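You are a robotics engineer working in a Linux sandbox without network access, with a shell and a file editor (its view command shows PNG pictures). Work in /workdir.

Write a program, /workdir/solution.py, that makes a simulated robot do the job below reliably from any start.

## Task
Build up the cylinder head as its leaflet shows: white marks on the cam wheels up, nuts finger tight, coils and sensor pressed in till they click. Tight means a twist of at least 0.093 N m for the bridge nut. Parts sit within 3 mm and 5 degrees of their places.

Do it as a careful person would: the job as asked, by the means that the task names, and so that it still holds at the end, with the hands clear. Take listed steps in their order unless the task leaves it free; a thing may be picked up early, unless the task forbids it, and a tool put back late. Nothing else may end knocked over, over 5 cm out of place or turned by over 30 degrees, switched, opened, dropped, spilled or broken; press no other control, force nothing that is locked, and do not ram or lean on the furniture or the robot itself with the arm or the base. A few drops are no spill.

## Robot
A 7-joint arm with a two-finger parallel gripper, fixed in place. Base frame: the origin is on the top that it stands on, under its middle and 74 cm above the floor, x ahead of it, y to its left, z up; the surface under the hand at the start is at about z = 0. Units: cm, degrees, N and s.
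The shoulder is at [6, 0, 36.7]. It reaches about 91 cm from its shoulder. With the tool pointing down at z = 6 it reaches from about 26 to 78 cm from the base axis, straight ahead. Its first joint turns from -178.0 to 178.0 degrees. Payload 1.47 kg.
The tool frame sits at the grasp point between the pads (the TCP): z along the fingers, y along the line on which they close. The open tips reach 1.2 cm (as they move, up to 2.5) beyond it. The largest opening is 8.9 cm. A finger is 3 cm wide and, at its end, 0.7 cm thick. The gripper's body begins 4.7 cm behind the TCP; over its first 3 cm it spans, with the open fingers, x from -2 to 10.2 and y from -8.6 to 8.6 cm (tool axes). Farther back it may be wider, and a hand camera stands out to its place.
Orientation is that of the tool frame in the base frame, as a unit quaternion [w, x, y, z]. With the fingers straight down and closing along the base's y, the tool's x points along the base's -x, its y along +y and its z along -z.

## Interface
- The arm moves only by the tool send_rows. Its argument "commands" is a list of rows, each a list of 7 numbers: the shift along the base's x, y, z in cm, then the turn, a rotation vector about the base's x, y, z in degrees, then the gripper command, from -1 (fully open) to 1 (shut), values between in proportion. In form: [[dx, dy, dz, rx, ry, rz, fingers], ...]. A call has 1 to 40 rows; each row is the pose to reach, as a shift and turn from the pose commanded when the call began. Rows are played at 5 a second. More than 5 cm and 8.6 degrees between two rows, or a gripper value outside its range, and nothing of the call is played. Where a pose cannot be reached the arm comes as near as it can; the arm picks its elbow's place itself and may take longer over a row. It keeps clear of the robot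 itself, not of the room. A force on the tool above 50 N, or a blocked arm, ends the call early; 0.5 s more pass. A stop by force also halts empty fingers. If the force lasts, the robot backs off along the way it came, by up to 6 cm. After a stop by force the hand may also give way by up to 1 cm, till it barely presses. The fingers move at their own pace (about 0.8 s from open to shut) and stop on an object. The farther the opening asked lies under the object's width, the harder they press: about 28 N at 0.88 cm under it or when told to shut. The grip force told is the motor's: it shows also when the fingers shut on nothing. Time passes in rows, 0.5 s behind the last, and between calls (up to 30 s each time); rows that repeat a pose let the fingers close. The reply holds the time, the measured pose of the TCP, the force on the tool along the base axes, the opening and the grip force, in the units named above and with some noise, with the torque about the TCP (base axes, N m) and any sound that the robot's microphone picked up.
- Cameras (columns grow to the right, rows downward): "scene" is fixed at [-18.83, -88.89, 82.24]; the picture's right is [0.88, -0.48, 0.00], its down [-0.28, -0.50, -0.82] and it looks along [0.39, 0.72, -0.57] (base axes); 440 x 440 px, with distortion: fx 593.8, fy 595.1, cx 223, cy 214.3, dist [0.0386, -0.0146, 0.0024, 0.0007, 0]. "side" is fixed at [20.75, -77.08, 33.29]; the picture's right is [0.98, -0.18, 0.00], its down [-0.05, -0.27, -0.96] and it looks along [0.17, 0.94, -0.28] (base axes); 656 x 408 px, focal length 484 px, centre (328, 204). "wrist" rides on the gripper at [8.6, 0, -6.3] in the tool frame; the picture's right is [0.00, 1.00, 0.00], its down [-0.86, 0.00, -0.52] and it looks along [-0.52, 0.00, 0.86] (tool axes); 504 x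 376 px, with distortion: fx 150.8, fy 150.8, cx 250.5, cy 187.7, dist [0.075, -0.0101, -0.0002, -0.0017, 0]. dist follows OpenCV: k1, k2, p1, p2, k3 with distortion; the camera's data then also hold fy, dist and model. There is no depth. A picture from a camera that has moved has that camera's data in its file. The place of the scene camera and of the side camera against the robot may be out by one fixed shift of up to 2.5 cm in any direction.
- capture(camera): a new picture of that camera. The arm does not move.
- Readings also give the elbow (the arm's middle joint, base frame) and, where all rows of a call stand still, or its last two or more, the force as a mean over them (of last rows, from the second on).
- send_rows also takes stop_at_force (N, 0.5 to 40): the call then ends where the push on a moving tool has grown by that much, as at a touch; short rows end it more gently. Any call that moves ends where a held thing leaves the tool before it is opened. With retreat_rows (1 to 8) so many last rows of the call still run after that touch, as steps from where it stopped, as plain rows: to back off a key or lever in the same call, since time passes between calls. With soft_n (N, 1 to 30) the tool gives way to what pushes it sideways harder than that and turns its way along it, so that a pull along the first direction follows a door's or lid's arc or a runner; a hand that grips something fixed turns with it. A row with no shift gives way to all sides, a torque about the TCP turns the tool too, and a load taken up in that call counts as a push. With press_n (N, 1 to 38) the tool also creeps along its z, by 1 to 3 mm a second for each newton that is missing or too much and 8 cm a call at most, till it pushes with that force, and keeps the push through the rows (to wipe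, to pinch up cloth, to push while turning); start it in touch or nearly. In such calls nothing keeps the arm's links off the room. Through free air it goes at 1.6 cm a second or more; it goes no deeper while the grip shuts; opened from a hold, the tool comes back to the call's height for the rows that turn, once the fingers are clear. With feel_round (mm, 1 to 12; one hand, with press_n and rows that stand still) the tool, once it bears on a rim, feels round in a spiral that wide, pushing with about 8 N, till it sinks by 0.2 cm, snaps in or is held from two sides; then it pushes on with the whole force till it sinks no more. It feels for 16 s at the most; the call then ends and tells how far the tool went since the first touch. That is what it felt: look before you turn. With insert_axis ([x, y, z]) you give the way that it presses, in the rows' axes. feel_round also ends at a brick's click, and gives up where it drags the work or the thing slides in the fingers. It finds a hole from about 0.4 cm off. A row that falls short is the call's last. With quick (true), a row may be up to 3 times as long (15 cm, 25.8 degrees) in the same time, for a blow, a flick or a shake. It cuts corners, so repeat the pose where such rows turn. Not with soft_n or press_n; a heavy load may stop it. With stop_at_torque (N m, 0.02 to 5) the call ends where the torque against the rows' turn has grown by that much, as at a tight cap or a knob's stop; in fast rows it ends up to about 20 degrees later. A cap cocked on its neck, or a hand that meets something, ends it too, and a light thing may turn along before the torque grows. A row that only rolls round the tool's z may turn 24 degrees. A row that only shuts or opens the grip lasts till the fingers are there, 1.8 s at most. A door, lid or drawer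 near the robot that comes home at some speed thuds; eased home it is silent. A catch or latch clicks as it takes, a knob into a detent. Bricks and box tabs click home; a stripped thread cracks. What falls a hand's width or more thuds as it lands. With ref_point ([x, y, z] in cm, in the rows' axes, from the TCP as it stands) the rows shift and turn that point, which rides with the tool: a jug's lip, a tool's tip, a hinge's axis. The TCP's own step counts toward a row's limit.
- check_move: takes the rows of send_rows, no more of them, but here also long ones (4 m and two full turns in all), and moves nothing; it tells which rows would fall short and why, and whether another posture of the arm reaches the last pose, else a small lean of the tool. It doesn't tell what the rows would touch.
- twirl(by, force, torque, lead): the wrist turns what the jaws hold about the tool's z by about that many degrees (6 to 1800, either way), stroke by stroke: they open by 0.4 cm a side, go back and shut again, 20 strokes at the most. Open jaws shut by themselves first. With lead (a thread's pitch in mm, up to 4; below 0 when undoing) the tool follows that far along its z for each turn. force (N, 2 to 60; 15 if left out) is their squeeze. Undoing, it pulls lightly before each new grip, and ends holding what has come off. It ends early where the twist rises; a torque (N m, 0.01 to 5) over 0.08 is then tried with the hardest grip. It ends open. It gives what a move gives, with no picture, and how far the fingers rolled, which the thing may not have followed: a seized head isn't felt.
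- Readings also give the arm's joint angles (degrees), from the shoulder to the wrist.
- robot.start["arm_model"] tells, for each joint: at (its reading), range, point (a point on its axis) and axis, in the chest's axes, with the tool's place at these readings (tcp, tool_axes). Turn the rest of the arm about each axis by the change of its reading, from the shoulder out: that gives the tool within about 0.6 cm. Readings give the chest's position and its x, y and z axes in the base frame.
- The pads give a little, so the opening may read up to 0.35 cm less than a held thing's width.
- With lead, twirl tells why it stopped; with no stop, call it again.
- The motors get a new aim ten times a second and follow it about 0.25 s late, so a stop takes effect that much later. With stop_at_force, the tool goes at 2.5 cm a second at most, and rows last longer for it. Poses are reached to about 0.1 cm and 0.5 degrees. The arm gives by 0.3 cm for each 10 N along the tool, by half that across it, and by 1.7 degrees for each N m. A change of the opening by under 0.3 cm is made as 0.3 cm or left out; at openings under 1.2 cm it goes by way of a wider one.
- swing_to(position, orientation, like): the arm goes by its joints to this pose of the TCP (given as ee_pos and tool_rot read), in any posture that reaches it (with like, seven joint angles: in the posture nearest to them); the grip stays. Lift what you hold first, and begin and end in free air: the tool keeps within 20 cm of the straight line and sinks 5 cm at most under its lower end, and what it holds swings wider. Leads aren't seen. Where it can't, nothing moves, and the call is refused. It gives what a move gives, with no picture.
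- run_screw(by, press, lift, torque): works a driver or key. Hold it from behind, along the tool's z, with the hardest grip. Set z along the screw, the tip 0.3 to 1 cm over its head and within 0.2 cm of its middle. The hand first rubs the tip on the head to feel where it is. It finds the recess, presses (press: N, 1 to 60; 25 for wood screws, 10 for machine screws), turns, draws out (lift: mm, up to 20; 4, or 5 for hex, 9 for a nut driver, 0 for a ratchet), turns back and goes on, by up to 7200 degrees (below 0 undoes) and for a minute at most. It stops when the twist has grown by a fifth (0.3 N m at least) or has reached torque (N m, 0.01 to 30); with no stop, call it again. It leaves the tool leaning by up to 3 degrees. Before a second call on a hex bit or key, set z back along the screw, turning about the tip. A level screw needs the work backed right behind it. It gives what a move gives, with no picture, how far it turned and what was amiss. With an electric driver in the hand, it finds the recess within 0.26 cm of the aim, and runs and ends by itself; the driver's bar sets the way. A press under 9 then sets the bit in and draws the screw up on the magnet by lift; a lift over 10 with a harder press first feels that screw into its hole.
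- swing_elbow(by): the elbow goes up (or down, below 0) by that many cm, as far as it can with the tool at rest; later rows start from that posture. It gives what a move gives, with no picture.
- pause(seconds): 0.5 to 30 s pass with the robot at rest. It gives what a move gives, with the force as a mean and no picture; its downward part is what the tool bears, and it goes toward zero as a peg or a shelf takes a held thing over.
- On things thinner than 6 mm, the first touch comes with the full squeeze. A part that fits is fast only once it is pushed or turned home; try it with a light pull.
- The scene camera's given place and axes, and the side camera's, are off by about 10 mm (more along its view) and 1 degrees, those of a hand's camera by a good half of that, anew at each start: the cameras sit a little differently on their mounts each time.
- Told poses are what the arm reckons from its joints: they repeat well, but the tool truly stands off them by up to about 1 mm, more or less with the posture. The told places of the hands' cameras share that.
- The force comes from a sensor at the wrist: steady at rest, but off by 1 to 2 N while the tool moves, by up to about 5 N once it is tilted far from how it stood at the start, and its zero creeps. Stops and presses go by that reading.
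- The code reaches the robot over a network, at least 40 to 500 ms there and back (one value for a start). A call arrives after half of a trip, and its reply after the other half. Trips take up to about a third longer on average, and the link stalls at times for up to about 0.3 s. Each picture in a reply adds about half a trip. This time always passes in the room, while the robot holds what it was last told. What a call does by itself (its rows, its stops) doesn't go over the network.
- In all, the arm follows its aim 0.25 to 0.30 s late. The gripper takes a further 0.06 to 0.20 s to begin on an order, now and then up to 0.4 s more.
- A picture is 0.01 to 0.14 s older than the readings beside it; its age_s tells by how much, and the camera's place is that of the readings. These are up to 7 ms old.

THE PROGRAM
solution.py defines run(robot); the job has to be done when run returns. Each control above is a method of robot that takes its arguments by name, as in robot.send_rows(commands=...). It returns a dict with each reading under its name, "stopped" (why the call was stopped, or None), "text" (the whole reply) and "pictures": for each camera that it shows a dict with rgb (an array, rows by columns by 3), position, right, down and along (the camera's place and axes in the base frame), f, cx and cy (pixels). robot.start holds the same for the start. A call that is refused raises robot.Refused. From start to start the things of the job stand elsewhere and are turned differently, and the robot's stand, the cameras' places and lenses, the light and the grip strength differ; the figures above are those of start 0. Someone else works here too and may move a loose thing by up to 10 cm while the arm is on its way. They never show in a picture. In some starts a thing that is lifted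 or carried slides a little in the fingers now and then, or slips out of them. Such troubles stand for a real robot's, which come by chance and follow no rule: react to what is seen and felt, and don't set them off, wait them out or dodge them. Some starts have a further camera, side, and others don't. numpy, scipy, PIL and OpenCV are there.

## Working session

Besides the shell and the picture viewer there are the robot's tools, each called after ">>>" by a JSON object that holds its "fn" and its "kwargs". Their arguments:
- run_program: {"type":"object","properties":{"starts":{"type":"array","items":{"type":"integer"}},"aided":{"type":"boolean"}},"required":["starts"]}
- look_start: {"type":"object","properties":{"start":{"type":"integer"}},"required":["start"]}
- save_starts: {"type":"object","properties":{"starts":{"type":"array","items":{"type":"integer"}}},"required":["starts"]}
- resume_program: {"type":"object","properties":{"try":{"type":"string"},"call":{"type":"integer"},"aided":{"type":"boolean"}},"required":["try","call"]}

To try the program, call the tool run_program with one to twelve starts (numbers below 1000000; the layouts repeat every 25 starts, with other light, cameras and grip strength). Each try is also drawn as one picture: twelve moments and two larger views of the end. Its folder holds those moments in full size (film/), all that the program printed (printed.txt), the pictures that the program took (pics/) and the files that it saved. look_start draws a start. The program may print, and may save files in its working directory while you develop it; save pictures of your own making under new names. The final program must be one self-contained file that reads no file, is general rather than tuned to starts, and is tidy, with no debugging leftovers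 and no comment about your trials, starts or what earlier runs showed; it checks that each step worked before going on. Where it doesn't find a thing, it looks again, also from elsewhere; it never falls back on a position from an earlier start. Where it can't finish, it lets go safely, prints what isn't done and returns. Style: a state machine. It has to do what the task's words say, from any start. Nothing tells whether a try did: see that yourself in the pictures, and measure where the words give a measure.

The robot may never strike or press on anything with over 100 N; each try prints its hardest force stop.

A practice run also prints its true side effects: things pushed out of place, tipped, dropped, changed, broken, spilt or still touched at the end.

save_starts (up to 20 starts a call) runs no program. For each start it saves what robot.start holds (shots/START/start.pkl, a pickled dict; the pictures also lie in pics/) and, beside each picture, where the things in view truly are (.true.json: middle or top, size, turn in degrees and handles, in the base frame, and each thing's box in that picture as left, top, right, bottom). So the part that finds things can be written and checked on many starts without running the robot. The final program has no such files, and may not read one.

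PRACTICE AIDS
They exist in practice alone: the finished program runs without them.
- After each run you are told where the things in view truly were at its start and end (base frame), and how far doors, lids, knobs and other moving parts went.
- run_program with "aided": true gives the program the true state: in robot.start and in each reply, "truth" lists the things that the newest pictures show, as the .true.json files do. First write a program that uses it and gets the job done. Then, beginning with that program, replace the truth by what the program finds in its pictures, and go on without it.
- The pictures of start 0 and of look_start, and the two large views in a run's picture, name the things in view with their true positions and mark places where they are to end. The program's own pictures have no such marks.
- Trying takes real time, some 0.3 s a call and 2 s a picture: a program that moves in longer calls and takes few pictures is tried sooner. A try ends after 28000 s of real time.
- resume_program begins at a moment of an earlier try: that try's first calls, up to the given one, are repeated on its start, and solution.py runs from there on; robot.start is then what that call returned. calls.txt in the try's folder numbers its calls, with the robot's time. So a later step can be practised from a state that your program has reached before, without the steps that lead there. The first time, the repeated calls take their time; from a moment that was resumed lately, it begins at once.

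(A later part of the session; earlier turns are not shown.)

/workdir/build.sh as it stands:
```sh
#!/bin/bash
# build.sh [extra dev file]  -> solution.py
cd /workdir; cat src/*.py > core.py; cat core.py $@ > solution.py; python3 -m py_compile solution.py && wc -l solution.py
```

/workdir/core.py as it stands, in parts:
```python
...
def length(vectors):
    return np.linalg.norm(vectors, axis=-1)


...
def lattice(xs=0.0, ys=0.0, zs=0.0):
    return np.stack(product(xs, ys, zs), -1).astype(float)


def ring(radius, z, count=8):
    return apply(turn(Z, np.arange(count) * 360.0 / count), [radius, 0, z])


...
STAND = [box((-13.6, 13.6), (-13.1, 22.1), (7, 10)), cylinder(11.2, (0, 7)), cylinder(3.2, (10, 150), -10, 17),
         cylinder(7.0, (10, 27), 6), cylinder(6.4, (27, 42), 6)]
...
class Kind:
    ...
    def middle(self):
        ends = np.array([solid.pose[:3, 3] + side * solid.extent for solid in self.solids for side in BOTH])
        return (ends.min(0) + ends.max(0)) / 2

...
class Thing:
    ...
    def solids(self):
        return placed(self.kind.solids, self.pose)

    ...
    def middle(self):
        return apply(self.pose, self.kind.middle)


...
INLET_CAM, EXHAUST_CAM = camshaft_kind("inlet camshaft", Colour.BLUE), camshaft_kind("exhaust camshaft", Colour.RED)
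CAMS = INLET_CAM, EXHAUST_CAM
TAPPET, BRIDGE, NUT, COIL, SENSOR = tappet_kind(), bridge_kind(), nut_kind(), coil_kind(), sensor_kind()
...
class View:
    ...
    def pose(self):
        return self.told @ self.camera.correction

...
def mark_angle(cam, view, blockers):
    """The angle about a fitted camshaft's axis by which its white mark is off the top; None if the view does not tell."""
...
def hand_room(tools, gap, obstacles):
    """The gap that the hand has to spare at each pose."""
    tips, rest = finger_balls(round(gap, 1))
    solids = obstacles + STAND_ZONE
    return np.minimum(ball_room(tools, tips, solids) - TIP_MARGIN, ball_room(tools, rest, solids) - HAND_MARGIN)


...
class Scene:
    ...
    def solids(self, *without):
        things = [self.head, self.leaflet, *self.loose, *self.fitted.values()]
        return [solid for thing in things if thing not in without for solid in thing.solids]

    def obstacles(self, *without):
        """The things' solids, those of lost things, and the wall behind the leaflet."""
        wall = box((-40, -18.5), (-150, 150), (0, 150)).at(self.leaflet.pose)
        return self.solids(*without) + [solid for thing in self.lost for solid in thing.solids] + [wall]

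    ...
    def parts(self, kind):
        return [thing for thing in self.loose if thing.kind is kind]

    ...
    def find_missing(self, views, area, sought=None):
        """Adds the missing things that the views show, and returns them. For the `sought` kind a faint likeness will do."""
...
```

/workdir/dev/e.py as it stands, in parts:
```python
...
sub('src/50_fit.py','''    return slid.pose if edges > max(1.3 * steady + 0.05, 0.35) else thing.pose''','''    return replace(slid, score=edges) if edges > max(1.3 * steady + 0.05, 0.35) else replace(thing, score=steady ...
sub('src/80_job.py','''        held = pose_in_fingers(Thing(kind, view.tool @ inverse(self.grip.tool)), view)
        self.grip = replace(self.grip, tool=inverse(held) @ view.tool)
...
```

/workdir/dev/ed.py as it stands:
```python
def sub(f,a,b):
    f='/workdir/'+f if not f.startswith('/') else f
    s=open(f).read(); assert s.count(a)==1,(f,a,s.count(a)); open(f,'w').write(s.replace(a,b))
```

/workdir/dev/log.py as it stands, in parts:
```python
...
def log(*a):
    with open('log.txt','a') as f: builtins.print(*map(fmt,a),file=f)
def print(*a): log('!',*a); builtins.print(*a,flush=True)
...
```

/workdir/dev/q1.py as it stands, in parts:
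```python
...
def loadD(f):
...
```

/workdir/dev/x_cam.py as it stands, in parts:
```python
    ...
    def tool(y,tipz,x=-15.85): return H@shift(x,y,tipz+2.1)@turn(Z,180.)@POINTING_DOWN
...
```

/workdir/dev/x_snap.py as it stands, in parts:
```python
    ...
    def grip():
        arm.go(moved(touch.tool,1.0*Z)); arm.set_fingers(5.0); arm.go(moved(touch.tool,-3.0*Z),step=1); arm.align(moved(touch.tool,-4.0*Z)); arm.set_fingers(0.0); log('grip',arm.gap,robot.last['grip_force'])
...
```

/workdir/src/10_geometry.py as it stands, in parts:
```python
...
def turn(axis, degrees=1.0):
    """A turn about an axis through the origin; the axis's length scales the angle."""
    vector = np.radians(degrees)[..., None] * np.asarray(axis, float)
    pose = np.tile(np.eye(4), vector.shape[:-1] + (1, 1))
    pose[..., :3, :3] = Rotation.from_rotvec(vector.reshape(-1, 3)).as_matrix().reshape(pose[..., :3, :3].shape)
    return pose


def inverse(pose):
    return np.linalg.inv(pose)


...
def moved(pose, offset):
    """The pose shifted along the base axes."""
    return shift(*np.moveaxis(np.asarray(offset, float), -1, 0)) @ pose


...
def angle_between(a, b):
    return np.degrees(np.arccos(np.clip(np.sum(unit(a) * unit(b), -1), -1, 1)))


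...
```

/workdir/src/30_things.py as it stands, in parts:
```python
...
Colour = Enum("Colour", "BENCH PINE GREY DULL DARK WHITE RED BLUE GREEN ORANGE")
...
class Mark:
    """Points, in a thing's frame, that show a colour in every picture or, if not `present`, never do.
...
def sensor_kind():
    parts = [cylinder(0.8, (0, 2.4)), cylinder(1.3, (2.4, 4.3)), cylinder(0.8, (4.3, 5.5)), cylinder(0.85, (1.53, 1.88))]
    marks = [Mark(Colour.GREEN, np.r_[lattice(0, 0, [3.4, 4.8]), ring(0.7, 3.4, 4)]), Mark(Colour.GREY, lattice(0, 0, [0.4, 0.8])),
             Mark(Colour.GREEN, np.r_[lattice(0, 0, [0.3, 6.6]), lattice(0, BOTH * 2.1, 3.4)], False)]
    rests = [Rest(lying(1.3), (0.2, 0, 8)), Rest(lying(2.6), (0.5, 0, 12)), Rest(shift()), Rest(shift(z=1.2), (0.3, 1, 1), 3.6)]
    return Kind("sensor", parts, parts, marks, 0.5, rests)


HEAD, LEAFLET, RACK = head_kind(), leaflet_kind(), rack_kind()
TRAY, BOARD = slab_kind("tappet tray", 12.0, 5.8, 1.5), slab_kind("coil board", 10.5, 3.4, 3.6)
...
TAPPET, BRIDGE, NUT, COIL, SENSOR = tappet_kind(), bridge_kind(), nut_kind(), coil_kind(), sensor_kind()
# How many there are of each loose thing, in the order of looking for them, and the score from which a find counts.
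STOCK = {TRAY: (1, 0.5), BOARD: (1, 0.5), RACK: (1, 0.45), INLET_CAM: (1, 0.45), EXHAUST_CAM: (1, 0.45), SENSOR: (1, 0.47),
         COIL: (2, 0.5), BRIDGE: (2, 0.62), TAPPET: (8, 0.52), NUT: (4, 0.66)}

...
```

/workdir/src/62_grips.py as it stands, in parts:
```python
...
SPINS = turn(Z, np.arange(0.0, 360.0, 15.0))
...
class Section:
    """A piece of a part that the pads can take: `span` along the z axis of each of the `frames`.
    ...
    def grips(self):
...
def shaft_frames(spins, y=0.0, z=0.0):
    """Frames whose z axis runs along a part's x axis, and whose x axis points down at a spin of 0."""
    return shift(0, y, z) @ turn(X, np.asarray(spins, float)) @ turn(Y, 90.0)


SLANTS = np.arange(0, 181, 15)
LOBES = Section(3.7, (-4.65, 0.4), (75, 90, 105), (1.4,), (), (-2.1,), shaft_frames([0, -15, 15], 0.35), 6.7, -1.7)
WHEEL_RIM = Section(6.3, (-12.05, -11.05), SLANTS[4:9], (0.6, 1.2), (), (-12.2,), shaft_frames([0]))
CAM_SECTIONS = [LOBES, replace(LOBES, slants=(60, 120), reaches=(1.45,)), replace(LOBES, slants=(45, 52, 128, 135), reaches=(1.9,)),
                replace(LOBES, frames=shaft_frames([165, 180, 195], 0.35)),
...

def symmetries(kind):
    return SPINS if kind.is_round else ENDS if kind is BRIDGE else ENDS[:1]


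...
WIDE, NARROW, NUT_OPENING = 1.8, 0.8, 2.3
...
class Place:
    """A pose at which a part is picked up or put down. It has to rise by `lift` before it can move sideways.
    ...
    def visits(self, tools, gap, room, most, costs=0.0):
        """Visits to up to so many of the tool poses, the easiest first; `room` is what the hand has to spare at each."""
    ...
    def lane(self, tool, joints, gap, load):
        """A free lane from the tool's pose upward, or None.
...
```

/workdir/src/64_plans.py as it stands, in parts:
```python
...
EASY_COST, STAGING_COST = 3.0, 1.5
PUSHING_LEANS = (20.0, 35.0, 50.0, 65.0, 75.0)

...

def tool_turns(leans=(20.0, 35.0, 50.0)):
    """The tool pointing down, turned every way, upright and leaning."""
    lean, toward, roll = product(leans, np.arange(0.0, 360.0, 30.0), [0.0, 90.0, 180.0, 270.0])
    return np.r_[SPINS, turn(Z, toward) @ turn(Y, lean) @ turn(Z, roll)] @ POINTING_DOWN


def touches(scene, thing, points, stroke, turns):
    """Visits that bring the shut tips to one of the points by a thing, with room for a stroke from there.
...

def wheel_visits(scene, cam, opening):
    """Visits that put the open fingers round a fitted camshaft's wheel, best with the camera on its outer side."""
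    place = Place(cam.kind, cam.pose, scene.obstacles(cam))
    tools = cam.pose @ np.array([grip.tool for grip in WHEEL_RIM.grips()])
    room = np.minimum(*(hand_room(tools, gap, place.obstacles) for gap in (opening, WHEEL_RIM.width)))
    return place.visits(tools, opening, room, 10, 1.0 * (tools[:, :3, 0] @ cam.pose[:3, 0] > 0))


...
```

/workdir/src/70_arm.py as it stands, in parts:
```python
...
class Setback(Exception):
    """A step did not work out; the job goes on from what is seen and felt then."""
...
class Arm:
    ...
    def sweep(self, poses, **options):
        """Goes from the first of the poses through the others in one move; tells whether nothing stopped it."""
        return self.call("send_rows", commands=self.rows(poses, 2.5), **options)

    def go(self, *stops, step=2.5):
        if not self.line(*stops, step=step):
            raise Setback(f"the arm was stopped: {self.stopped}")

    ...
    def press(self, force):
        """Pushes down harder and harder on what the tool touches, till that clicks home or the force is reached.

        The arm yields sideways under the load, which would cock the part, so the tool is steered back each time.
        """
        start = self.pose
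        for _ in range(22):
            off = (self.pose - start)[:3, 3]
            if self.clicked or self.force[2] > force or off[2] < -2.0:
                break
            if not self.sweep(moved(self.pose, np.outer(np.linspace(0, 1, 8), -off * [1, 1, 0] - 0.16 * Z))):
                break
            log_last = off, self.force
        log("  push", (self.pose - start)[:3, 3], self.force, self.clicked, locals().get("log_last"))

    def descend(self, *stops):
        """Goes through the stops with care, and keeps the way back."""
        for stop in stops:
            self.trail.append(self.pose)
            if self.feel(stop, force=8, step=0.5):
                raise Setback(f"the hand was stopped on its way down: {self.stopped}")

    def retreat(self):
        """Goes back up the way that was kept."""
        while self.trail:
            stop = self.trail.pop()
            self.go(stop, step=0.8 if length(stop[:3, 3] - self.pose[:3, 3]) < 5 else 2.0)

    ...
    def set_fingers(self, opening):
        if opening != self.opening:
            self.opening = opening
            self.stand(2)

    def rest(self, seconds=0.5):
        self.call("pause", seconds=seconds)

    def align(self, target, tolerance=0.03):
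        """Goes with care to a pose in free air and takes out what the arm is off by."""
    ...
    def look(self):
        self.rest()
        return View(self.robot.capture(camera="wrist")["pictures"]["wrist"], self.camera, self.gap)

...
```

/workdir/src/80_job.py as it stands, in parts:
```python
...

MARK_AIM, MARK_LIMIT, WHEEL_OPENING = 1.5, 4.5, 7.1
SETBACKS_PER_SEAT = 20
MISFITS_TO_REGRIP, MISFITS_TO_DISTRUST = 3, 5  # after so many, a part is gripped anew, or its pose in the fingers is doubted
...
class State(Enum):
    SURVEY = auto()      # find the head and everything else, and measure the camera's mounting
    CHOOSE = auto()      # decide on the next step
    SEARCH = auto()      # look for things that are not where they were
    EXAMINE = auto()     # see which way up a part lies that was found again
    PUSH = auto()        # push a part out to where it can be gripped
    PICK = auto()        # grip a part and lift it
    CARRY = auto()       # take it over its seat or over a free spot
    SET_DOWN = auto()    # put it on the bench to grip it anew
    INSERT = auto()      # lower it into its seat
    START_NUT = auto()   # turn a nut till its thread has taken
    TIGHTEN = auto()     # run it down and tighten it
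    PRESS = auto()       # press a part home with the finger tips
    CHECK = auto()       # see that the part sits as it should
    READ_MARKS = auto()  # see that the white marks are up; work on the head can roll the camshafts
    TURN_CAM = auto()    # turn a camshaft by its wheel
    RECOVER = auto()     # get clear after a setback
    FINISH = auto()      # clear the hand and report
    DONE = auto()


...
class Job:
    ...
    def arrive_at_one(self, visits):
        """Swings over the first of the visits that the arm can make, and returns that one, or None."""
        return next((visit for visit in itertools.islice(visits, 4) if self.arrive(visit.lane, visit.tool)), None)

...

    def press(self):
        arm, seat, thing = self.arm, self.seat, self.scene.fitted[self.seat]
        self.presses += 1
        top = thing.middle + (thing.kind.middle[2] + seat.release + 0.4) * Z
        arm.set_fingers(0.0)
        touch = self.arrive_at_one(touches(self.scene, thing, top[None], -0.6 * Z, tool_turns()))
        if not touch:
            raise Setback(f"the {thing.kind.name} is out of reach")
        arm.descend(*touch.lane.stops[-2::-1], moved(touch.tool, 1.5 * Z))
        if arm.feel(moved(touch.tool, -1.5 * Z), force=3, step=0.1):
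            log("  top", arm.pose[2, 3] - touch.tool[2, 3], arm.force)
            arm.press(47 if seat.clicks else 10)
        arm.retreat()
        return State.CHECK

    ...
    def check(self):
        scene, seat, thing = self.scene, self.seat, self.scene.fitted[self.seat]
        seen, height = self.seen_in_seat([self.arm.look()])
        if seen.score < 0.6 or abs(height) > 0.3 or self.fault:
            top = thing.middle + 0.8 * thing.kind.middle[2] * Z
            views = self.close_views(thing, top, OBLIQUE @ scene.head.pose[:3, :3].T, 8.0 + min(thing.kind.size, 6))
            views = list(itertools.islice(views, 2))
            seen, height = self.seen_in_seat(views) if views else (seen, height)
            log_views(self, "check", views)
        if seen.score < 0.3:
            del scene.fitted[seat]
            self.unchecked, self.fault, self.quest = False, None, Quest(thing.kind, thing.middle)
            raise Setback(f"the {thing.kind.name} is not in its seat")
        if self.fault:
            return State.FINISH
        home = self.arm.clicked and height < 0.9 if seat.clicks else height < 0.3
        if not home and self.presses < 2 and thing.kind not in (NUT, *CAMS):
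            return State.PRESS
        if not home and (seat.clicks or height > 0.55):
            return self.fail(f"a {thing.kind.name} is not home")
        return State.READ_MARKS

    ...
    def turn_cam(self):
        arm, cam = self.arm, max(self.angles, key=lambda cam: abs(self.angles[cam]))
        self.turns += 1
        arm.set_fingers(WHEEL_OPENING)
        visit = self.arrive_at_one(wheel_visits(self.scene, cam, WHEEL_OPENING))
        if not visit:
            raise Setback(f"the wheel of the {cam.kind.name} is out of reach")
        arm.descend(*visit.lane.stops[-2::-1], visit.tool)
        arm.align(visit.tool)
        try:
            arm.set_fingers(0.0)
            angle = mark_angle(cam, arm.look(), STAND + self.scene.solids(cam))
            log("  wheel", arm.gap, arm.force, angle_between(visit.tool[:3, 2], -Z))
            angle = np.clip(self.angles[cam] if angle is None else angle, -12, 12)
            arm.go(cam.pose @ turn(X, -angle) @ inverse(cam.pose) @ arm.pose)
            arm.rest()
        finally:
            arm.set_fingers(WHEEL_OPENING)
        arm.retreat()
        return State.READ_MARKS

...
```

```bash
cd /workdir/dev; python3 - <<'EOF'
from ed import sub
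sub('src/62_grips.py','''WHEEL_RIM = Section(6.3, (-12.05, -11.05), SLANTS[4:9], (0.6, 1.2), (), (-12.2,), shaft_frames([0]))
''','')
sub('src/62_grips.py','''

def symmetries(kind):''','''
# How parts are held in their seats: a camshaft to turn it, a coil or the sensor to press it home.
WHEEL_RIM = Section(6.3, (-12.05, -11.05), SLANTS[4:9], (0.6, 1.2), (), (-12.2,), shaft_frames([0]))
SEATED_SECTIONS = {INLET_CAM: WHEEL_RIM, EXHAUST_CAM: WHEEL_RIM,
                   COIL: Section(3.0, (9.75, 12.45), SLANTS[:4], (1.55,), (9.6,), frames=SPINS[:12]),
                   SENSOR: Section(2.6, (2.4, 4.3), SLANTS[:3], (1.55,), (2.75,), frames=SPINS[:12])}


def symmetries(kind):''')
sub('src/64_plans.py','''def wheel_visits(scene, cam, opening):
    """Visits that put the open fingers round a fitted camshaft's wheel, best with the camera on its outer side."""
    place = Place(cam.kind, cam.pose, scene.obstacles(cam))
    tools = cam.pose @ np.array([grip.tool for grip in WHEEL_RIM.grips()])
    room = np.minimum(*(hand_room(tools, gap, place.obstacles) for gap in (opening, WHEEL_RIM.width)))
    return place.visits(tools, opening, room, 10, 1.0 * (tools[:, :3, 0] @ cam.pose[:3, 0] > 0))
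''','''def holds_in_seat(scene, thing, opening):
    """Visits that put the open fingers round a fitted part; at a cam wheel, best with the camera on its outer side."""
    place, section = Place(thing.kind, thing.pose, scene.obstacles(thing)), SEATED_SECTIONS[thing.kind]
    tools = thing.pose @ np.array([grip.tool for grip in section.grips()])
    room = np.minimum(*(hand_room(tools, gap, place.obstacles) for gap in (opening, section.width)))
    return place.visits(tools, opening, room, 10, (thing.kind in CAMS) * 1.0 * (tools[:, :3, 0] @ thing.pose[:3, 0] > 0))
''')
sub('src/80_job.py','MARK_AIM, MARK_LIMIT, WHEEL_OPENING = 1.5, 4.5, 7.1','MARK_AIM, MARK_LIMIT = 1.5, 4.5')
sub('src/80_job.py','# press a part home with the finger tips','# press a part home')
sub('src/80_job.py','''    def press(self):
        arm, seat, thing = self.arm, self.seat, self.scene.fitted[self.seat]
        self.presses += 1
        top = thing.middle + (thing.kind.middle[2] + seat.release + 0.4) * Z
        arm.set_fingers(0.0)
        touch = self.arrive_at_one(touches(self.scene, thing, top[None], -0.6 * Z, tool_turns()))
''','''    @contextmanager
    def holding(self, thing, play):
        """Grips a fitted part for a while; before and after, the fingers stand open by `play` more than its width."""
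        arm, opening = self.arm, SEATED_SECTIONS[thing.kind].width + play
        arm.set_fingers(opening)
        visit = self.arrive_at_one(holds_in_seat(self.scene, thing, opening))
        if not visit:
            raise Setback(f"the {thing.kind.name} is out of reach")
        arm.descend(*visit.lane.stops[-2::-1], visit.tool)
        arm.align(visit.tool)
        try:
            arm.set_fingers(0.0)
            log("  holding", arm.gap, arm.force, angle_between(visit.tool[:3, 2], -Z))
            yield
        finally:
            arm.set_fingers(opening)
        arm.retreat()

    def press(self):
        """A part that snaps in is pushed by the pads, which cushion the snap; by the tips only if the pads slide on it."""
        arm, seat, thing = self.arm, self.seat, self.scene.fitted[self.seat]
        self.presses += 1
        if seat.clicks and self.presses <= PRESSES:
            with self.holding(thing, WIDE):
                arm.press(47)
            return State.CHECK
        top = thing.middle + (thing.kind.middle[2] + seat.release + 0.4) * Z
        arm.set_fingers(0.0)
        touch = self.arrive_at_one(touches(self.scene, thing, top[None], -0.6 * Z, tool_turns(() if seat.clicks else LEANS)))
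''')
sub('src/80_job.py','if not home and self.presses < 2 and thing.kind','if not home and self.presses < PRESSES * (1 + seat.clicks) and thing.kind')
sub('src/80_job.py','SETBACKS_PER_SEAT = 20','SETBACKS_PER_SEAT, PRESSES = 20, 2')
sub('src/80_job.py','''        arm.set_fingers(WHEEL_OPENING)
        visit = self.arrive_at_one(wheel_visits(self.scene, cam, WHEEL_OPENING))
        if not visit:
            raise Setback(f"the wheel of the {cam.kind.name} is out of reach")
        arm.descend(*visit.lane.stops[-2::-1], visit.tool)
        arm.align(visit.tool)
        try:
            arm.set_fingers(0.0)
            angle = mark_angle(cam, arm.look(), STAND + self.scene.solids(cam))
            log("  wheel", arm.gap, arm.force, angle_between(visit.tool[:3, 2], -Z))
            angle = np.clip(self.angles[cam] if angle is None else angle, -12, 12)
            arm.go(cam.pose @ turn(X, -angle) @ inverse(cam.pose) @ arm.pose)
            arm.rest()
        finally:
            arm.set_fingers(WHEEL_OPENING)
        arm.retreat()
        return State.READ_MARKS''','''        with self.holding(cam, NARROW):
            angle = mark_angle(cam, arm.look(), STAND + self.scene.solids(cam))
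            angle = np.clip(self.angles[cam] if angle is None else angle, -12, 12)
            arm.go(cam.pose @ turn(X, -angle) @ inverse(cam.pose) @ arm.pose)
            arm.rest()
        return State.READ_MARKS''')
sub('src/64_plans.py','PUSHING_LEANS = (20.0, 35.0, 50.0, 65.0, 75.0)','LEANS, PUSHING_LEANS = (20.0, 35.0, 50.0), (20.0, 35.0, 50.0, 65.0, 75.0)')
sub('src/64_plans.py','def tool_turns(leans=(20.0, 35.0, 50.0)):','def tool_turns(leans=LEANS):')
sub('src/70_arm.py','''        """Pushes down harder and harder on what the tool touches, till that clicks home or the force is reached.
''','''        """Pushes down harder and harder, till a part clicks home, the force is reached or the tool slides; then eases off.
''')
sub('src/70_arm.py','off[2] < -2.0:','off[2] < -1.5:')
sub('src/70_arm.py','''self.force, self.clicked, locals().get("log_last"))
''','''self.force, self.clicked, locals().get("log_last"))
        for _ in range(4):
            if self.force[2] > 4:
                self.sweep(moved(self.pose, np.outer(np.linspace(0, 1, 8), 0.03 * self.force[2] * Z)))
''')
EOF
cd ..; cat src/00_head.py; grep -n -A6 'def product' src/10_geometry.py
```

```text
"""Builds up a cylinder head as its leaflet shows.

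The job is a state machine (see Job). It surveys the bench with the wrist camera, measures the head and
the camera's mounting, and then fits the parts in the leaflet's order. Each part is looked at again before
it is gripped, is checked in the fingers and at its seat, and is set down and gripped anew where the first
grip does not allow fitting it. Units: cm, degrees, N.
"""
import itertools
import re
from contextlib import suppress
from dataclasses import dataclass, field, replace
from enum import Enum, auto
from functools import cached_property, lru_cache

import cv2
import numpy as np
from scipy.spatial import ConvexHull
from scipy.spatial.transform import Rotation

X, Y, Z = np.eye(3)
81:def product(*axes):
82-    """All combinations of the given values, as one flat array for each axis."""
83-    return [values.ravel() for values in np.meshgrid(*axes, indexing="ij")]
84-
85-
86-@dataclass
87-class Solid:
```

```bash
cd /workdir; export OMP_NUM_THREADS=1; sed -i 's/from contextlib import suppress/from contextlib import contextmanager, suppress/' src/00_head.py; ./build.sh dev/log.py; cat dev/r10.py; cat dev/vis.py; grep -nE '^!|scene|plan 1[678]|examined' runs/036_start73/log.txt | cut -c1-150 | tail -32; ls runs/036_start73/views*
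```

```text
2903 solution.py
from q1 import *
d,n,x,y=sys.argv[1],sys.argv[2],float(sys.argv[3]),float(sys.argv[4]); m=np.array([x,y,1.2])
D,sc,V,_=loadD(f'../runs/{d}/views{n}.pkl')
print([(t.kind.name,t.middle,round(t.score,2)) for t in sc.loose])
ims=[mosaic(V,sc.loose,None,.08,lim=(m[:2]-16,m[:2]+16),marks=[m])[:400,:400]]
vs=sorted([v for v in V if v.sees(m[None],STAND+sc.head.solids+sc.leaflet.solids)[0]],key=lambda v:length(v.eye-m))
for v in vs[:3]:
    p=v.pixels(v.local(m)).astype(int); c=lambda im:cv2.resize(cv2.copyMakeBorder(im,50,50,50,50,0)[p[1]:p[1]+100,p[0]:p[0]+100],(400,400),interpolation=cv2.INTER_CUBIC)
    ims+=[c(v.rgb),c(false(v))]
ims+=[np.zeros_like(ims[0])]*(8-len(ims))
cv2.imwrite('/workdir/v/q1.png',np.vstack([np.hstack(ims[:4]),np.hstack(ims[4:])])[...,::-1])
import sys,pickle,time,json,glob
sys.path.insert(0,'/workdir'); sys.path.insert(0,'/workdir/dev')
from core import *
import core
from geo import sheet, pk
np.set_printoptions(linewidth=200,suppress=True,precision=2)
core.log=lambda *a:None; core.log_tilt=lambda *a:''
def draw(view,things,scale=2,crop=None,colour=(255,0,0),blockers=(),size=None):
    pts=[]
    for t in things:
        sh=t.kind; eye=apply(inverse(t.pose),view.eye)
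        P=np.concatenate([s.edges(eye,0.55*sh.grain)[0] for s in sh.outlines]); P=P[~hidden(eye,P,[s.grown(-.02) for s in sh.solids])]
        P=apply(t.pose,P); P=P[view.sees(P,blockers)]; pts.append(view.pixels(view.local(P)))
    uv=np.concatenate(pts) if pts else np.zeros((0,2)); im=view.rgb; o=np.zeros(2)
    if crop is not None and len(uv):
        mid=(uv.min(0)+uv.max(0))/2; h=int(max(np.ptp(uv,axis=0).max()/2+crop,16)); o=np.round(mid-h).astype(int)
        im=cv2.copyMakeBorder(im,400,400,400,400,0)[o[1]+400:o[1]+400+2*h,o[0]+400:o[0]+400+2*h]
        if size: scale=size/(2*h)
    elif crop is not None: return np.zeros((size or 50,size or 50,3),np.uint8)
    im=np.ascontiguousarray(cv2.resize(im,None,fx=scale,fy=scale,interpolation=cv2.INTER_CUBIC))
    for p in (uv-o+.5)*scale-.5: cv2.circle(im,(int(round(p[0]*4)),int(round(p[1]*4))),4,colour,-1,cv2.LINE_AA,2)
    return im
def truth(s):
    T={}
    for f in sorted(glob.glob(f'/workdir/shots/{s%25}/pics/*.true.json')):
        for t in json.load(open(f))['things']: T[(t['name'],tuple(t['centre']))]=t
    return list(T.values())

def survey(s):
    f=glob.glob(f'/workdir/runs/0*_start{s}/survey.pkl')[0]; cam=Camera(CAMERA_MOUNT)
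    st=pickle.load(open(f'/workdir/shots/{s}/start.pkl','rb'))
    w,x,y,z=st['tool_rot']; T=shift(*st['ee_pos']); T[:3,:3]=Rotation.from_quat([x,y,z,w]).as_matrix()
    cam.mount=inverse(T)@camera_pose(st['pictures']['wrist'])
    V=[View(p,cam,8.9) for p in pickle.load(open(f,'rb'))]; cam.balance(V); return V
PAL=np.array([(90,50,20),(255,220,0),(130,130,130),(-50,-50,0),(-80,-80,60),(125,125,125),(255,0,0),(0,200,255),(0,255,0),(255,120,255)])/255
def false(v): return np.clip(np.einsum('chw,ck->hwk',np.array([v.colours[c] for c in Colour],float),PAL),0,255).astype(np.uint8)
KINDS={k.name:k for k in (HEAD,LEAFLET,RACK,TRAY,BOARD,INLET_CAM,EXHAUST_CAM,TAPPET,BRIDGE,NUT,COIL,SENSOR)}
def load(s):
    V=survey2(s) if glob.glob(f'/workdir/runs/0*_start{s}/survey2.pkl') else survey(s); T,c,a=pickle.load(open(f'/workdir/dev/inv{s}.pkl','rb')); V[0].camera.correction=c
    return V,[Thing(KINDS[n],p,KINDS[n].rests[r],sc) for n,p,sc,r in T],Area(a)
def mosaic(V,things,area=None,res=.18,z=1.5,marks=(),lim=None):
    lo,hi=(area.hull.min_bound-3,area.hull.max_bound+3) if lim is None else map(np.array,lim)
    xs=np.arange(hi[0],lo[0],-res); ys=np.arange(hi[1],lo[1],-res); P=lattice(xs,ys,z)
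    best=np.zeros(len(P)); im=np.zeros((len(P),3)); big=STAND[:1]+STAND[3:]+[t.solids[0] for t in things if t.kind is LEAFLET]
    for v in V:
        d=P-v.eye; w=(-d[:,2]/length(d))**2/length(d); uv=v.pixels(v.local(P)); ok=v.inside(uv); c,r=(uv*ok[:,None]).astype(int).T
        w=w*ok*(length(d)<v.depths(v.hand+big)[r//2,c//2]); m=w>best; best[m]=w[m]
        g=110/np.median(v.rgb[...,1][v.colours[Colour.BENCH]>200]) if (v.colours[Colour.BENCH]>200).any() else 1
        im[m]=sample(v.rgb,uv[m])*g
    im=np.ascontiguousarray(np.clip(im,0,255).reshape(len(xs),len(ys),3).astype(np.uint8))
    px=lambda p:np.stack([(hi[1]-p[...,1])/res,(hi[0]-p[...,0])/res],-1).astype(np.int32)
    if area is not None: cv2.polylines(im,[px(area.hull.points[area.hull.vertices])],True,(0,255,0),1)
    for t in things:
        B=t.kind.balls; pts=(apply(t.pose,B[:,:3])[:,None]+ring(1,0,12)*(B[:,3,None,None]+.3)).reshape(-1,3)
        cv2.polylines(im,[cv2.convexHull(px(pts))],True,(0,255,255),1); cv2.putText(im,f'{t.kind.name[0]}{t.score*100:.0f}',tuple(px(t.middle)+[8,0]),0,.36,(255,255,0),1)
    for m in marks: cv2.drawMarker(im,tuple(px(np.array(m))),(255,0,0),1,7,1)
    return im
def views_from(D):
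    cam=Camera(D['mount']); V=[]
    for d in D['views']:
        p=dict(rgb=d['rgb'],position=d['told'][:3,3],right=d['told'][:3,0],down=d['told'][:3,1],along=d['told'][:3,2],f=d['focal'][0],fy=d['focal'][1],cx=d['centre'][0],cy=d['centre'][1],dist=d['lens'])
        V.append(View(p,cam,d.get('gap',8.9)))
    cam.balance(V[:8]); return V
def survey2(s): return views_from(pickle.load(open(sorted(glob.glob(f'/workdir/runs/0*_start{s}/survey2.pkl'))[-1],'rb')))
def head_truth(s):
    h=[t for t in truth(s) if t['name']=='cylinder head'][0]; return shift(*h['centre'][:2],0)@turn(Z,h['yaw'])@shift(-1.7)
def restore(D):
    f=lambda n,p,sc,r:Thing(KINDS[n],p,KINDS[n].rests[r] if isinstance(r,int) else Rest(*r),sc); S=D['scene']; area=Area(S['area']); area.inset=1.0
    sc=Scene(f(*S['head']),f(*S['leaflet']),area); sc.loose=[f(*t) for t in S['loose']]; sc.fitted={SEATS[k]:f(*t) for k,t in S['fitted'].items()}
    return sc,Camera(D['mount'],D['correction'],D['gains'])
def unpack(d,cam):
    p=dict(rgb=d['rgb'],position=d['told'][:3,3],right=d['told'][:3,0],down=d['told'][:3,1],along=d['told'][:3,2],f=d['focal'][0],fy=d['focal'][1],cx=d['centre'][0],cy=d['centre'][1],dist=d['lens'])
    return View(p,cam,d.get('gap',8.9))
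def captures(run): return [int(l.split()[0]) for l in open(f'/workdir/runs/{run}/calls.txt') if l.split()[-1]=='capture']
def pic(run,n,cam,gap=8.9):
    from PIL import Image
    fs=sorted(glob.glob(f'/workdir/runs/{run}/pics/*_wrist.json'),key=lambda f:int(f.split('/')[-1].split('_')[0]))[1:]
    f=fs[captures(run).index(n)][:-5]
    p=json.load(open(f+'.json')); p['rgb']=np.array(Image.open(f+'.png').convert('RGB')); return View(p,cam,gap)
def kth(run,k,cam,gap=8.9):
    from PIL import Image
    fs=sorted(glob.glob(f'/workdir/runs/{run}/pics/*_wrist.json'),key=lambda f:int(f.split('/')[-1].split('_')[0]))[1:]
    f=fs[k][:-5]; p=json.load(open(f+'.json')); p['rgb']=np.array(Image.open(f+'.png').convert('RGB')); return View(p,cam,gap)
3:  scene 26 tap:0.86 coi:0.80 cam:0.70 inl:0.68 exh:0.72 sen:0.65 coi:0.75(-1) bri:0.81 tap:0.80 nut:0.74
102:! pick: the arm was stopped: stopped in row 4: the held thing left the tool; the commanded pose is now the measured one
106:  scene 5 tap:0.86 coi:0.80 cam:0.70 inl:0.68 exh:0.72 sen:0.65 coi:0.75(-1) bri:0.81 tap:0.64 nut:0.74
112:  examined tappet 5 tilt 90.00 score 0.48 [49.6 -45.4 1.40] T[-0.02 0.25 -0.00]t90
163:  scene 5 tap:0.86 coi:0.80 cam:0.70 inl:0.68 exh:0.72 sen:0.65 coi:0.75(-1) bri:0.81 tap:0.89 nut:0.74
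169:  examined tappet 5 tilt 0.00 score 0.72 [1.81 -30.9 1.30] T[0.09 0.06 0.00]t0
267:! pick: the arm was stopped: stopped in row 4: the held thing left the tool; the commanded pose is now the measured one
271:  scene 5 tap:0.86 coi:0.80 cam:0.70 inl:1.00 exh:1.00 sen:0.65 coi:0.75(-1) bri:0.84 tap:1.00 nut:0.74
275:  examined bridge 5 tilt 0.00 score 0.87 [11.72 34.4 1.07] T[-0.02 -0.01 0.03]t0
513:  plan 16 coil [52.9 -26.6 1.34] STAGE t87 h0.0 4.52 w 2.00 lean 3 3
525:  plan 16 coil [11.83 44.2 1.34]  3.02 w 3.00 lean 27 60
564:  scene 14 tap:0.86 coi:0.80 cam:0.70 inl:1.00 exh:1.00 sen:0.65 coi:0.37 bri:1.00 tap:1.00 nut:1.00
568:  examined coil 2 tilt 4.39 score 0.28 [28.2 0.90 8.68] 
569:! examine: no coil is where one seemed to be
573:  scene 5 tap:0.86 coi:0.80 cam:0.70 inl:1.00 exh:1.00 sen:0.65 coi:1.00(-1) bri:1.00 tap:1.00 nut:1.00
576:  scene 13 tap:0.86 coi:0.80 cam:0.70 inl:1.00 exh:1.00 sen:0.65 coi:1.00(-1) bri:1.00 tap:1.00 nut:1.00
579:  scene 27 tap:0.86 coi:0.80 cam:0.70 inl:1.00 exh:1.00 sen:0.65 coi:1.00(-1) bri:1.00 tap:1.00 nut:1.00
582:  scene 28 tap:0.86 coi:0.80 cam:0.70 inl:1.00 exh:1.00 sen:0.65 coi:0.36 bri:1.00 tap:1.00 nut:1.00
586:  examined coil 5 tilt 0.23 score 0.04 [-8.74 -47.9 7.80] 
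587:! examine: no coil is where one seemed to be
591:  scene 5 tap:0.86 coi:0.80 cam:0.70 inl:1.00 exh:1.00 sen:0.65 coi:0.35 bri:1.00 tap:1.00 nut:1.00
595:  examined coil 2 tilt 1.37 score 0.26 [28.9 1.77 6.78] 
596:! examine: no coil is where one seemed to be
600:  scene 5 tap:0.86 coi:0.80 cam:0.70 inl:1.00 exh:1.00 sen:0.65 coi:1.00(-1) bri:1.00 tap:1.00 nut:1.00
603:  scene 13 tap:0.86 coi:0.80 cam:0.70 inl:1.00 exh:1.00 sen:0.65 coi:1.00(-1) bri:1.00 tap:1.00 nut:1.00
606:  scene 27 tap:0.86 coi:0.80 cam:0.70 inl:1.00 exh:1.00 sen:0.65 coi:1.00(-1) bri:1.00 tap:1.00 nut:1.00
609:  scene 28 tap:0.86 coi:0.80 cam:0.70 inl:1.00 exh:1.00 sen:0.65 coi:1.00(-1) bri:1.00 tap:1.00 nut:1.00
612:  scene 28 tap:0.86 coi:0.80 cam:0.70 inl:1.00 exh:1.00 sen:0.65 coi:1.00(-1) bri:1.00 tap:1.00 nut:1.00
615:  scene 28 tap:0.86 coi:0.80 cam:0.70 inl:1.00 exh:1.00 sen:0.65 coi:1.00(-1) bri:1.00 tap:1.00 nut:1.00
618:  scene 28 tap:0.86 coi:0.80 cam:0.70 inl:1.00 exh:1.00 sen:0.65 coi:1.00(-1) bri:1.00 tap:1.00 nut:1.00
620:! Not done: not fitted: coil, sensor
runs/036_start73/views2036.pkl
runs/036_start73/views2073.pkl
runs/036_start73/views2100.pkl
runs/036_start73/views2146.pkl
runs/036_start73/views2191.pkl
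runs/036_start73/views2252.pkl
runs/036_start73/views2288.pkl
runs/036_start73/views2315.pkl
runs/036_start73/views2361.pkl
runs/036_start73/views2407.pkl
runs/036_start73/views2457.pkl
runs/036_start73/views2504.pkl
runs/036_start73/views2551.pkl
runs/036_start73/views362.pkl
runs/036_start73/views566.pkl
runs/036_start73/views88.pkl
runs/036_start73/views922.pkl
```

```bash
cd /workdir; cat src/40_view.py | sed -n 1,125p | grep -n -A32 'def colour'
```

```text
43:def colour_maps(rgb, gains):
44-    """For each Colour, how surely each pixel shows it (0 to 255)."""
45-    red, green, blue = np.moveaxis(np.minimum(rgb * gains, 255 * gains.min()).astype(np.float32), -1, 0)
46-    red = np.where(rgb[..., 0] > 248, np.maximum(red, 1.75 * green - 0.75 * blue), red)
47-    warmth, redness = (red - blue) / (red + blue + 16), (red - green) / (red + green + 16)
48-    greenness, yellowness = (green - np.maximum(red, blue)) / (green + 16), (green - blue) / (red + 16)
49-    wooden = ramp(warmth, 0.07, 0.13) * ramp(warmth, 0.5, 0.4)
50-    pine_hue = ramp(cv2.blur(red - green, (3, 3)) / cv2.blur(red - blue, (3, 3)).clip(1), 0.52, 0.47)
51-    bare = wooden * (1 - pine_hue)
52-    level = np.median(green[bare > 0.7]) if (bare > 0.7).sum() > 2000 else 100.0
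53-    nearby = (cv2.blur(bare * green, (31, 31)) + 0.03 * level) / (cv2.blur(bare, (31, 31)) + 0.03)
54-    pine = wooden * pine_hue * ramp(green / level, 0.6, 0.9)
55-    grey = ramp(warmth, 0.12, 0.06) * ramp(warmth, -0.3, -0.2) * ramp(greenness, 0.2, 0.1)
56-    maps = {Colour.BENCH: wooden - pine, Colour.PINE: pine, Colour.GREY: grey,
57-            Colour.DARK: ramp(red / nearby, 0.85, 0.55),
58-            Colour.DULL: grey * ramp(green / nearby, 1.15, 0.8),
59-            Colour.WHITE: grey * ramp(green / level, 1.1, 1.45),
60-            Colour.RED: ramp(redness, 0.25, 0.38) * ramp(yellowness, 0.2, 0.12),
61-            Colour.BLUE: ramp(warmth, -0.15, -0.28), Colour.GREEN: ramp(greenness, 0.08, 0.18),
62-            Colour.ORANGE: ramp(warmth, 0.26, 0.36) * ramp(redness, 0.13, 0.18) * ramp(red / nearby, 0.6, 0.9)}
63-    return {colour: (255 * shown).astype(np.uint8) for colour, shown in maps.items()}
64-
65-
66-@lru_cache(maxsize=None)
67-def pixel_rays(size, focal, centre, lens):
68-    """Unit rays, in the camera's frame, through every second pixel."""
69-    rows, columns = product(np.arange(0.5, size[0], 2), np.arange(0.5, size[1], 2))
70-    matrix = np.array([[focal[0], 0, centre[0]], [0, focal[1], centre[1]], [0, 0, 1]])
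71-    flat = cv2.undistortPoints(np.stack([columns, rows], -1)[:, None], matrix, np.array(lens))[:, 0]
72-    return unit(np.c_[flat, np.ones(len(flat))])
73-
74-
75-class View:
--
113:    def colours(self):
114-        return colour_maps(self.rgb, self.camera.gains)
115-
116-    def depths(self, solids):
117-        """For every second pixel, how far away the nearest of the solids is."""
118-        rays = pixel_rays(*(tuple(v) for v in (self.rgb.shape[:2], self.focal, self.centre, self.lens))) @ self.pose[:3, :3].T
119-        depths = np.full(len(rays), np.inf)
120-        for solid in solids:
121-            way = solid.pose[:3, 3] - self.eye
122-            beside = way @ way - solid.half @ solid.half
123-            near = np.flatnonzero(rays @ way > np.sqrt(beside)) if beside > 0 else slice(None)
124-            depths[near] = np.minimum(depths[near], solid.entry(self.eye, rays[near]))
125-        return depths.reshape((self.rgb.shape[0] + 1) // 2, -1).astype(np.float32)
```

```bash
cd /workdir/dev; export OMP_NUM_THREADS=1; cat q1.py; python3 - <<'EOF'
from q1 import *
D,sc,V,_=loadD('../runs/036_start73/views88.pkl'); print([(t.kind.name,t.middle) for t in sc.loose if t.kind in (SENSOR,COIL)])
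m=sc.parts(SENSOR)[0].middle
import os; os.system(f'python3 r10.py 036_start73 views88 {m[0]} {m[1]}'.replace('views88','88'))
EOF
```

```text
from vis import *
def loadD(f):
    D=pickle.load(open(f,'rb')); sc,cam=restore(D); V=[]
    for key in ('views','far'):
        L=[]
        for d in D.get(key,[]):
            p=dict(rgb=d['rgb'],position=d['told'][:3,3],right=d['told'][:3,0],down=d['told'][:3,1],along=d['told'][:3,2],f=d['focal'][0],fy=d['focal'][1],cx=d['centre'][0],cy=d['centre'][1],dist=d['lens'])
            L.append(View(p,cam,d.get('gap',8.9)))
        V.append(L)
    return D,sc,V[0],V[1]
if __name__=='__main__':
    ims=[]
    for f in sys.argv[1:]:
        D,sc,V,far=loadD(f); t=Thing(KINDS[D['kind']],D['seen'])
        print(f,t.middle,Evidence(V,STAND+sc.solids()).agreement(t.kind.marks,t.pose[None]),sc.leaflet.pose[:3,3],heading(sc.leaflet.pose[:3,0]))
        ims+=[cv2.resize(draw(v,[t],1),(420,313)) for v in V[:3]]
    ims+=[np.zeros_like(ims[0])]*(-len(ims)%3)
    cv2.imwrite('/workdir/v/q1.png',np.vstack([np.hstack(ims[i:i+3]) for i in range(0,len(ims),3)])[...,::-1])
[('tappet tray', array([ 24.48, -23.12,   0.75]), np.float64(0.86)), ('coil board', array([ 42.49, -23.14,   1.8 ]), np.float64(0.8)), ('camshaft rack', array([35.99, 40.13,  2.  ]), np.float64(0.7)), ('inlet camshaft', array([31.75, 42.55,  4.11]), np.float64(0.68)), ('exhaust camshaft', array([52.19, 48.48,  2.27]), np.float64(0.72)), ('sensor', array([ 33.06, -18.45,   1.97]), np.float64(0.65)), ('coil', array([ 52.85, -26.61,   1.34]), np.float64(0.75)), ('bridge', array([22.12, 40.49,  1.07]), np.float64(0.81)), ('bridge', array([11.94, 34.24,  1.07]), np.float64(0.81)), ('tappet', array([37.06, -8.69,  1.3 ]), np.float64(0.88)), ('tappet', array([18.99,  9.31,  1.3 ]), np.float64(0.87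)), ('tappet', array([  5.73, -32.87,   1.3 ]), np.float64(0.86)), ('tappet', array([ 32.77, -30.54,   1.3 ]), np.float64(0.85)), ('tappet', array([ 28.47, -37.  ,   1.3 ]), np.float64(0.84)), ('tappet', array([ 46.38, -43.85,   1.3 ]), np.float64(0.84)), ('tappet', array([ 33.48, -38.28,   1.3 ]), np.float64(0.83)), ('tappet', array([27.49, -2.5 ,  1.3 ]), np.float64(0.8)), ('nut', array([38.6 , -1.89,  0.68]), np.float64(0.85)), ('nut', array([ 13.52, -41.86,   0.68]), np.float64(0.84)), ('nut', array([22.82, -6.99,  0.68]), np.float64(0.81)), ('nut', array([20.42, -0.53,  0.68]), np.float64(0.74))]
[('sensor', array([ 33.06, -18.45,   1.97])), ('coil', array([ 52.85, -26.61,   1.34]))]
```

View /workdir/v/q1.png

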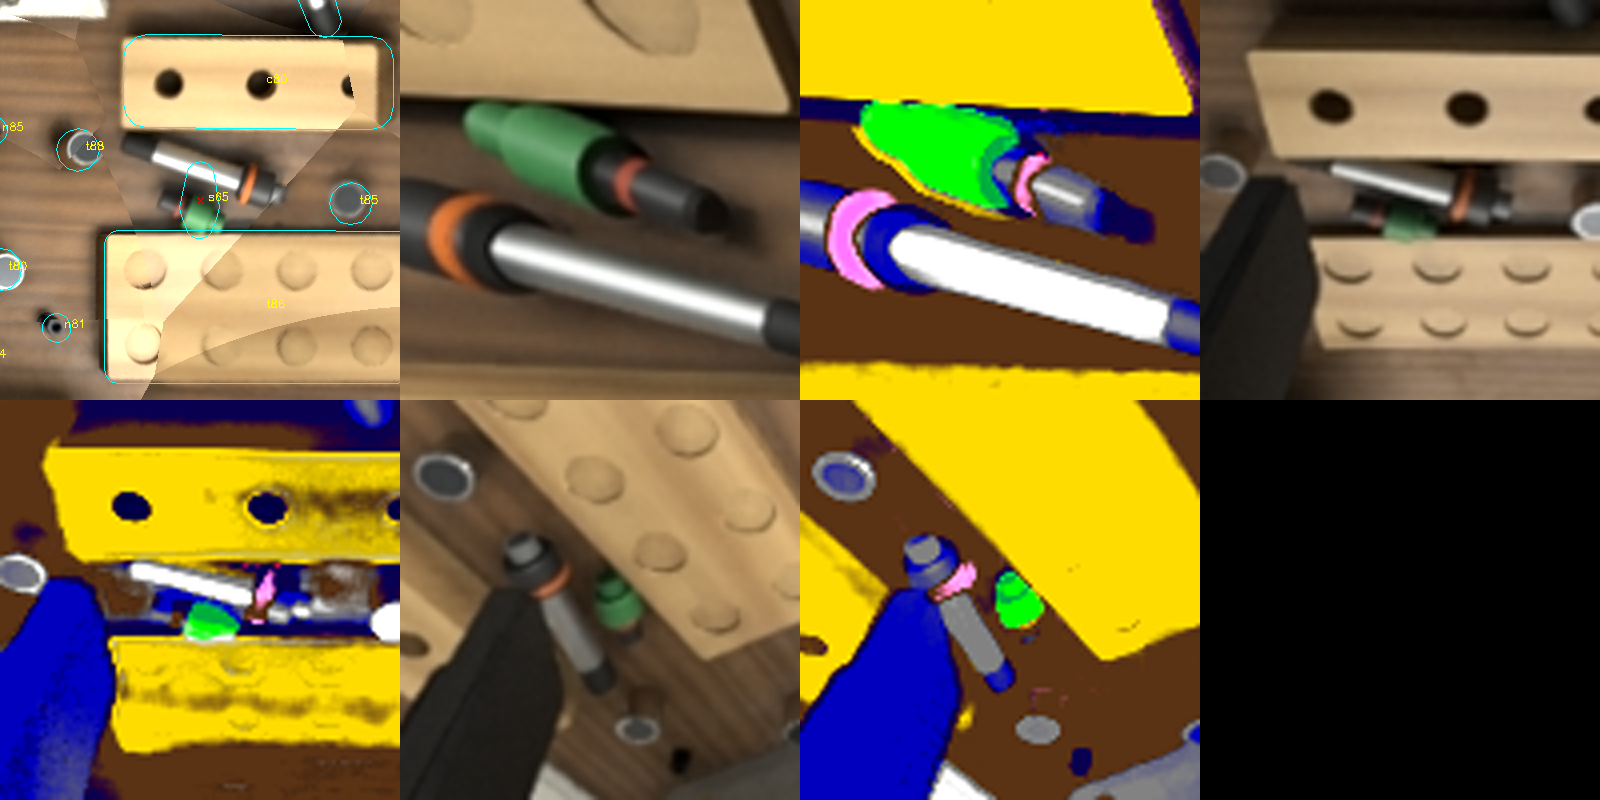

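```bash
cd /workdir/dev; export OMP_NUM_THREADS=1; cat > s3.py <<'EOF'
# regression of find_missing on logged surveys
from q1 import *
part=int(sys.argv[1]); kinds=(SENSOR,COIL)
dirs=sorted(glob.glob('../runs/03[2356]_start*'))[part::2]
for d in dirs:
    f=sorted(glob.glob(d+'/views*.pkl'),key=lambda p:int(p.split('views')[-1][:-4]))
    if not f or int(f[0].split('views')[-1][:-4])>130: continue
    D,sc,V,_=loadD(f[0]); old=[t for t in sc.loose if t.kind in kinds]
    sc.loose=[t for t in sc.loose if t.kind in (TRAY,BOARD,RACK,*CAMS)]
    keep=dict(STOCK); [STOCK.pop(k) for k in (BRIDGE,TAPPET,NUT)]
    new=sc.find_missing(V,sc.area); STOCK.clear(); STOCK.update(keep); out=[]
    for t in new:
        o=min([o for o in old if o.kind is t.kind],key=lambda o:length(o.middle-t.middle),default=None)
        dist,ang=(length(o.middle-t.middle),angle_between(o.pose[:3,2],t.pose[:3,2])) if o else (99,0)
        out.append(f'{t.kind.name[0]}{t.score:.2f}/{o.score if o else 0:.2f}'+(f' !!d{dist:.1f} a{ang:.0f}' if dist>.6 or ang>12 else ''))
    print(d[-12:],len(old),len(new),*out,flush=True)
EOF
python3 - <<'EOF'
from ed import sub
sub('src/30_things.py','''    marks = [Mark(Colour.GREEN, np.r_[lattice(0, 0, [3.4, 4.8]), ring(0.7, 3.4, 4)]), Mark(Colour.GREY, lattice(0, 0, [0.4, 0.8])),
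''','''    marks = [Mark(Colour.GREEN, np.r_[lattice(0, 0, [3.4, 4.8]), ring(0.7, 3.4, 4)]),
             Mark(Colour.DULL, lattice(0, 0, [0.4, 0.8]), share=0.8),
''')
sub('src/30_things.py','''STOCK = {TRAY: (1, 0.5), BOARD: (1, 0.5), RACK: (1, 0.45), INLET_CAM: (1, 0.45), EXHAUST_CAM: (1, 0.45), SENSOR: (1, 0.47),
         COIL: (2, 0.5), BRIDGE''','''STOCK = {TRAY: (1, 0.5), BOARD: (1, 0.5), RACK: (1, 0.45), INLET_CAM: (1, 0.45), EXHAUST_CAM: (1, 0.45), COIL: (2, 0.5),
         SENSOR: (1, 0.47), BRIDGE''')
EOF
cd ..; ./build.sh dev/log.py; cd dev; (python3 s3.py 0 > /tmp/a0.txt 2>&1 & python3 s3.py 1 > /tmp/a1.txt 2>&1; wait); cat /tmp/a0.txt /tmp/a1.txt
```

```text
2904 solution.py
/032_start60 3 3 c0.73/0.74 c0.69/0.63 s0.76/0.76
/032_start62 3 2 c0.75/0.75 s0.50/0.69
/032_start64 3 3 c0.79/0.79 c0.62/0.63 s0.72/0.70
/032_start66 3 3 c0.80/0.80 c0.78/0.78 s0.59/0.68
/033_start76 3 3 c0.67/0.66 c0.62/0.63 s0.74/0.68
/033_start78 3 3 c0.82/0.82 c0.78/0.78 s0.73/0.80
/033_start80 3 3 c0.80/0.80 c0.79/0.78 s0.68/0.69
/033_start82 3 3 c0.79/0.79 c0.74/0.73 s0.68/0.67
/033_start84 3 3 c0.80/0.80 c0.72/0.72 s0.69/0.70
036_start102 3 3 c0.79/0.79 c0.73/0.73 s0.76/0.76
036_start109 3 3 c0.82/0.82 c0.75/0.75 s0.68/0.71
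036_start117 3 4 c0.49/0.00 !!d99.0 a0 c0.69/0.69 c0.67/0.66 s0.59/0.62
/036_start69 3 3 c0.76/0.76 c0.75/0.75 s0.66/0.71
/036_start71 3 3 c0.81/0.81 c0.81/0.81 s0.66/0.78
/036_start73 2 3 c0.75/0.75 c0.72/0.75 !!d19.0 a126 s0.62/0.65 !!d1.3 a68
/032_start61 3 3 c0.76/0.76 c0.71/0.70 s0.69/0.72
/032_start65 3 3 c0.81/0.80 c0.78/0.78 s0.64/0.74
/032_start67 3 3 c0.82/0.82 c0.79/0.79 s0.75/0.77
/033_start77 3 3 c0.83/0.83 c0.71/0.71 s0.76/0.74
/033_start79 3 3 c0.82/0.82 c0.68/0.68 s0.73/0.75
/033_start81 3 3 c0.71/0.70 c0.68/0.69 s0.64/0.67
/033_start83 3 3 c0.64/0.64 c0.52/0.52 s0.61/0.70
/033_start85 3 3 c0.74/0.74 c0.72/0.68 s0.77/0.77
036_start105 3 3 c0.78/0.78 c0.78/0.78 s0.71/0.67
036_start113 3 3 c0.83/0.83 c0.77/0.76 s0.83/0.84
/036_start68 3 3 c0.85/0.85 c0.83/0.84 s0.75/0.79
/036_start70 3 3 c0.72/0.72 c0.68/0.68 s0.72/0.69
/036_start72 3 3 c0.78/0.78 c0.76/0.76 s0.64/0.67
/036_start74 3 3 c0.76/0.76 c0.66/0.66 s0.52/0.66
```

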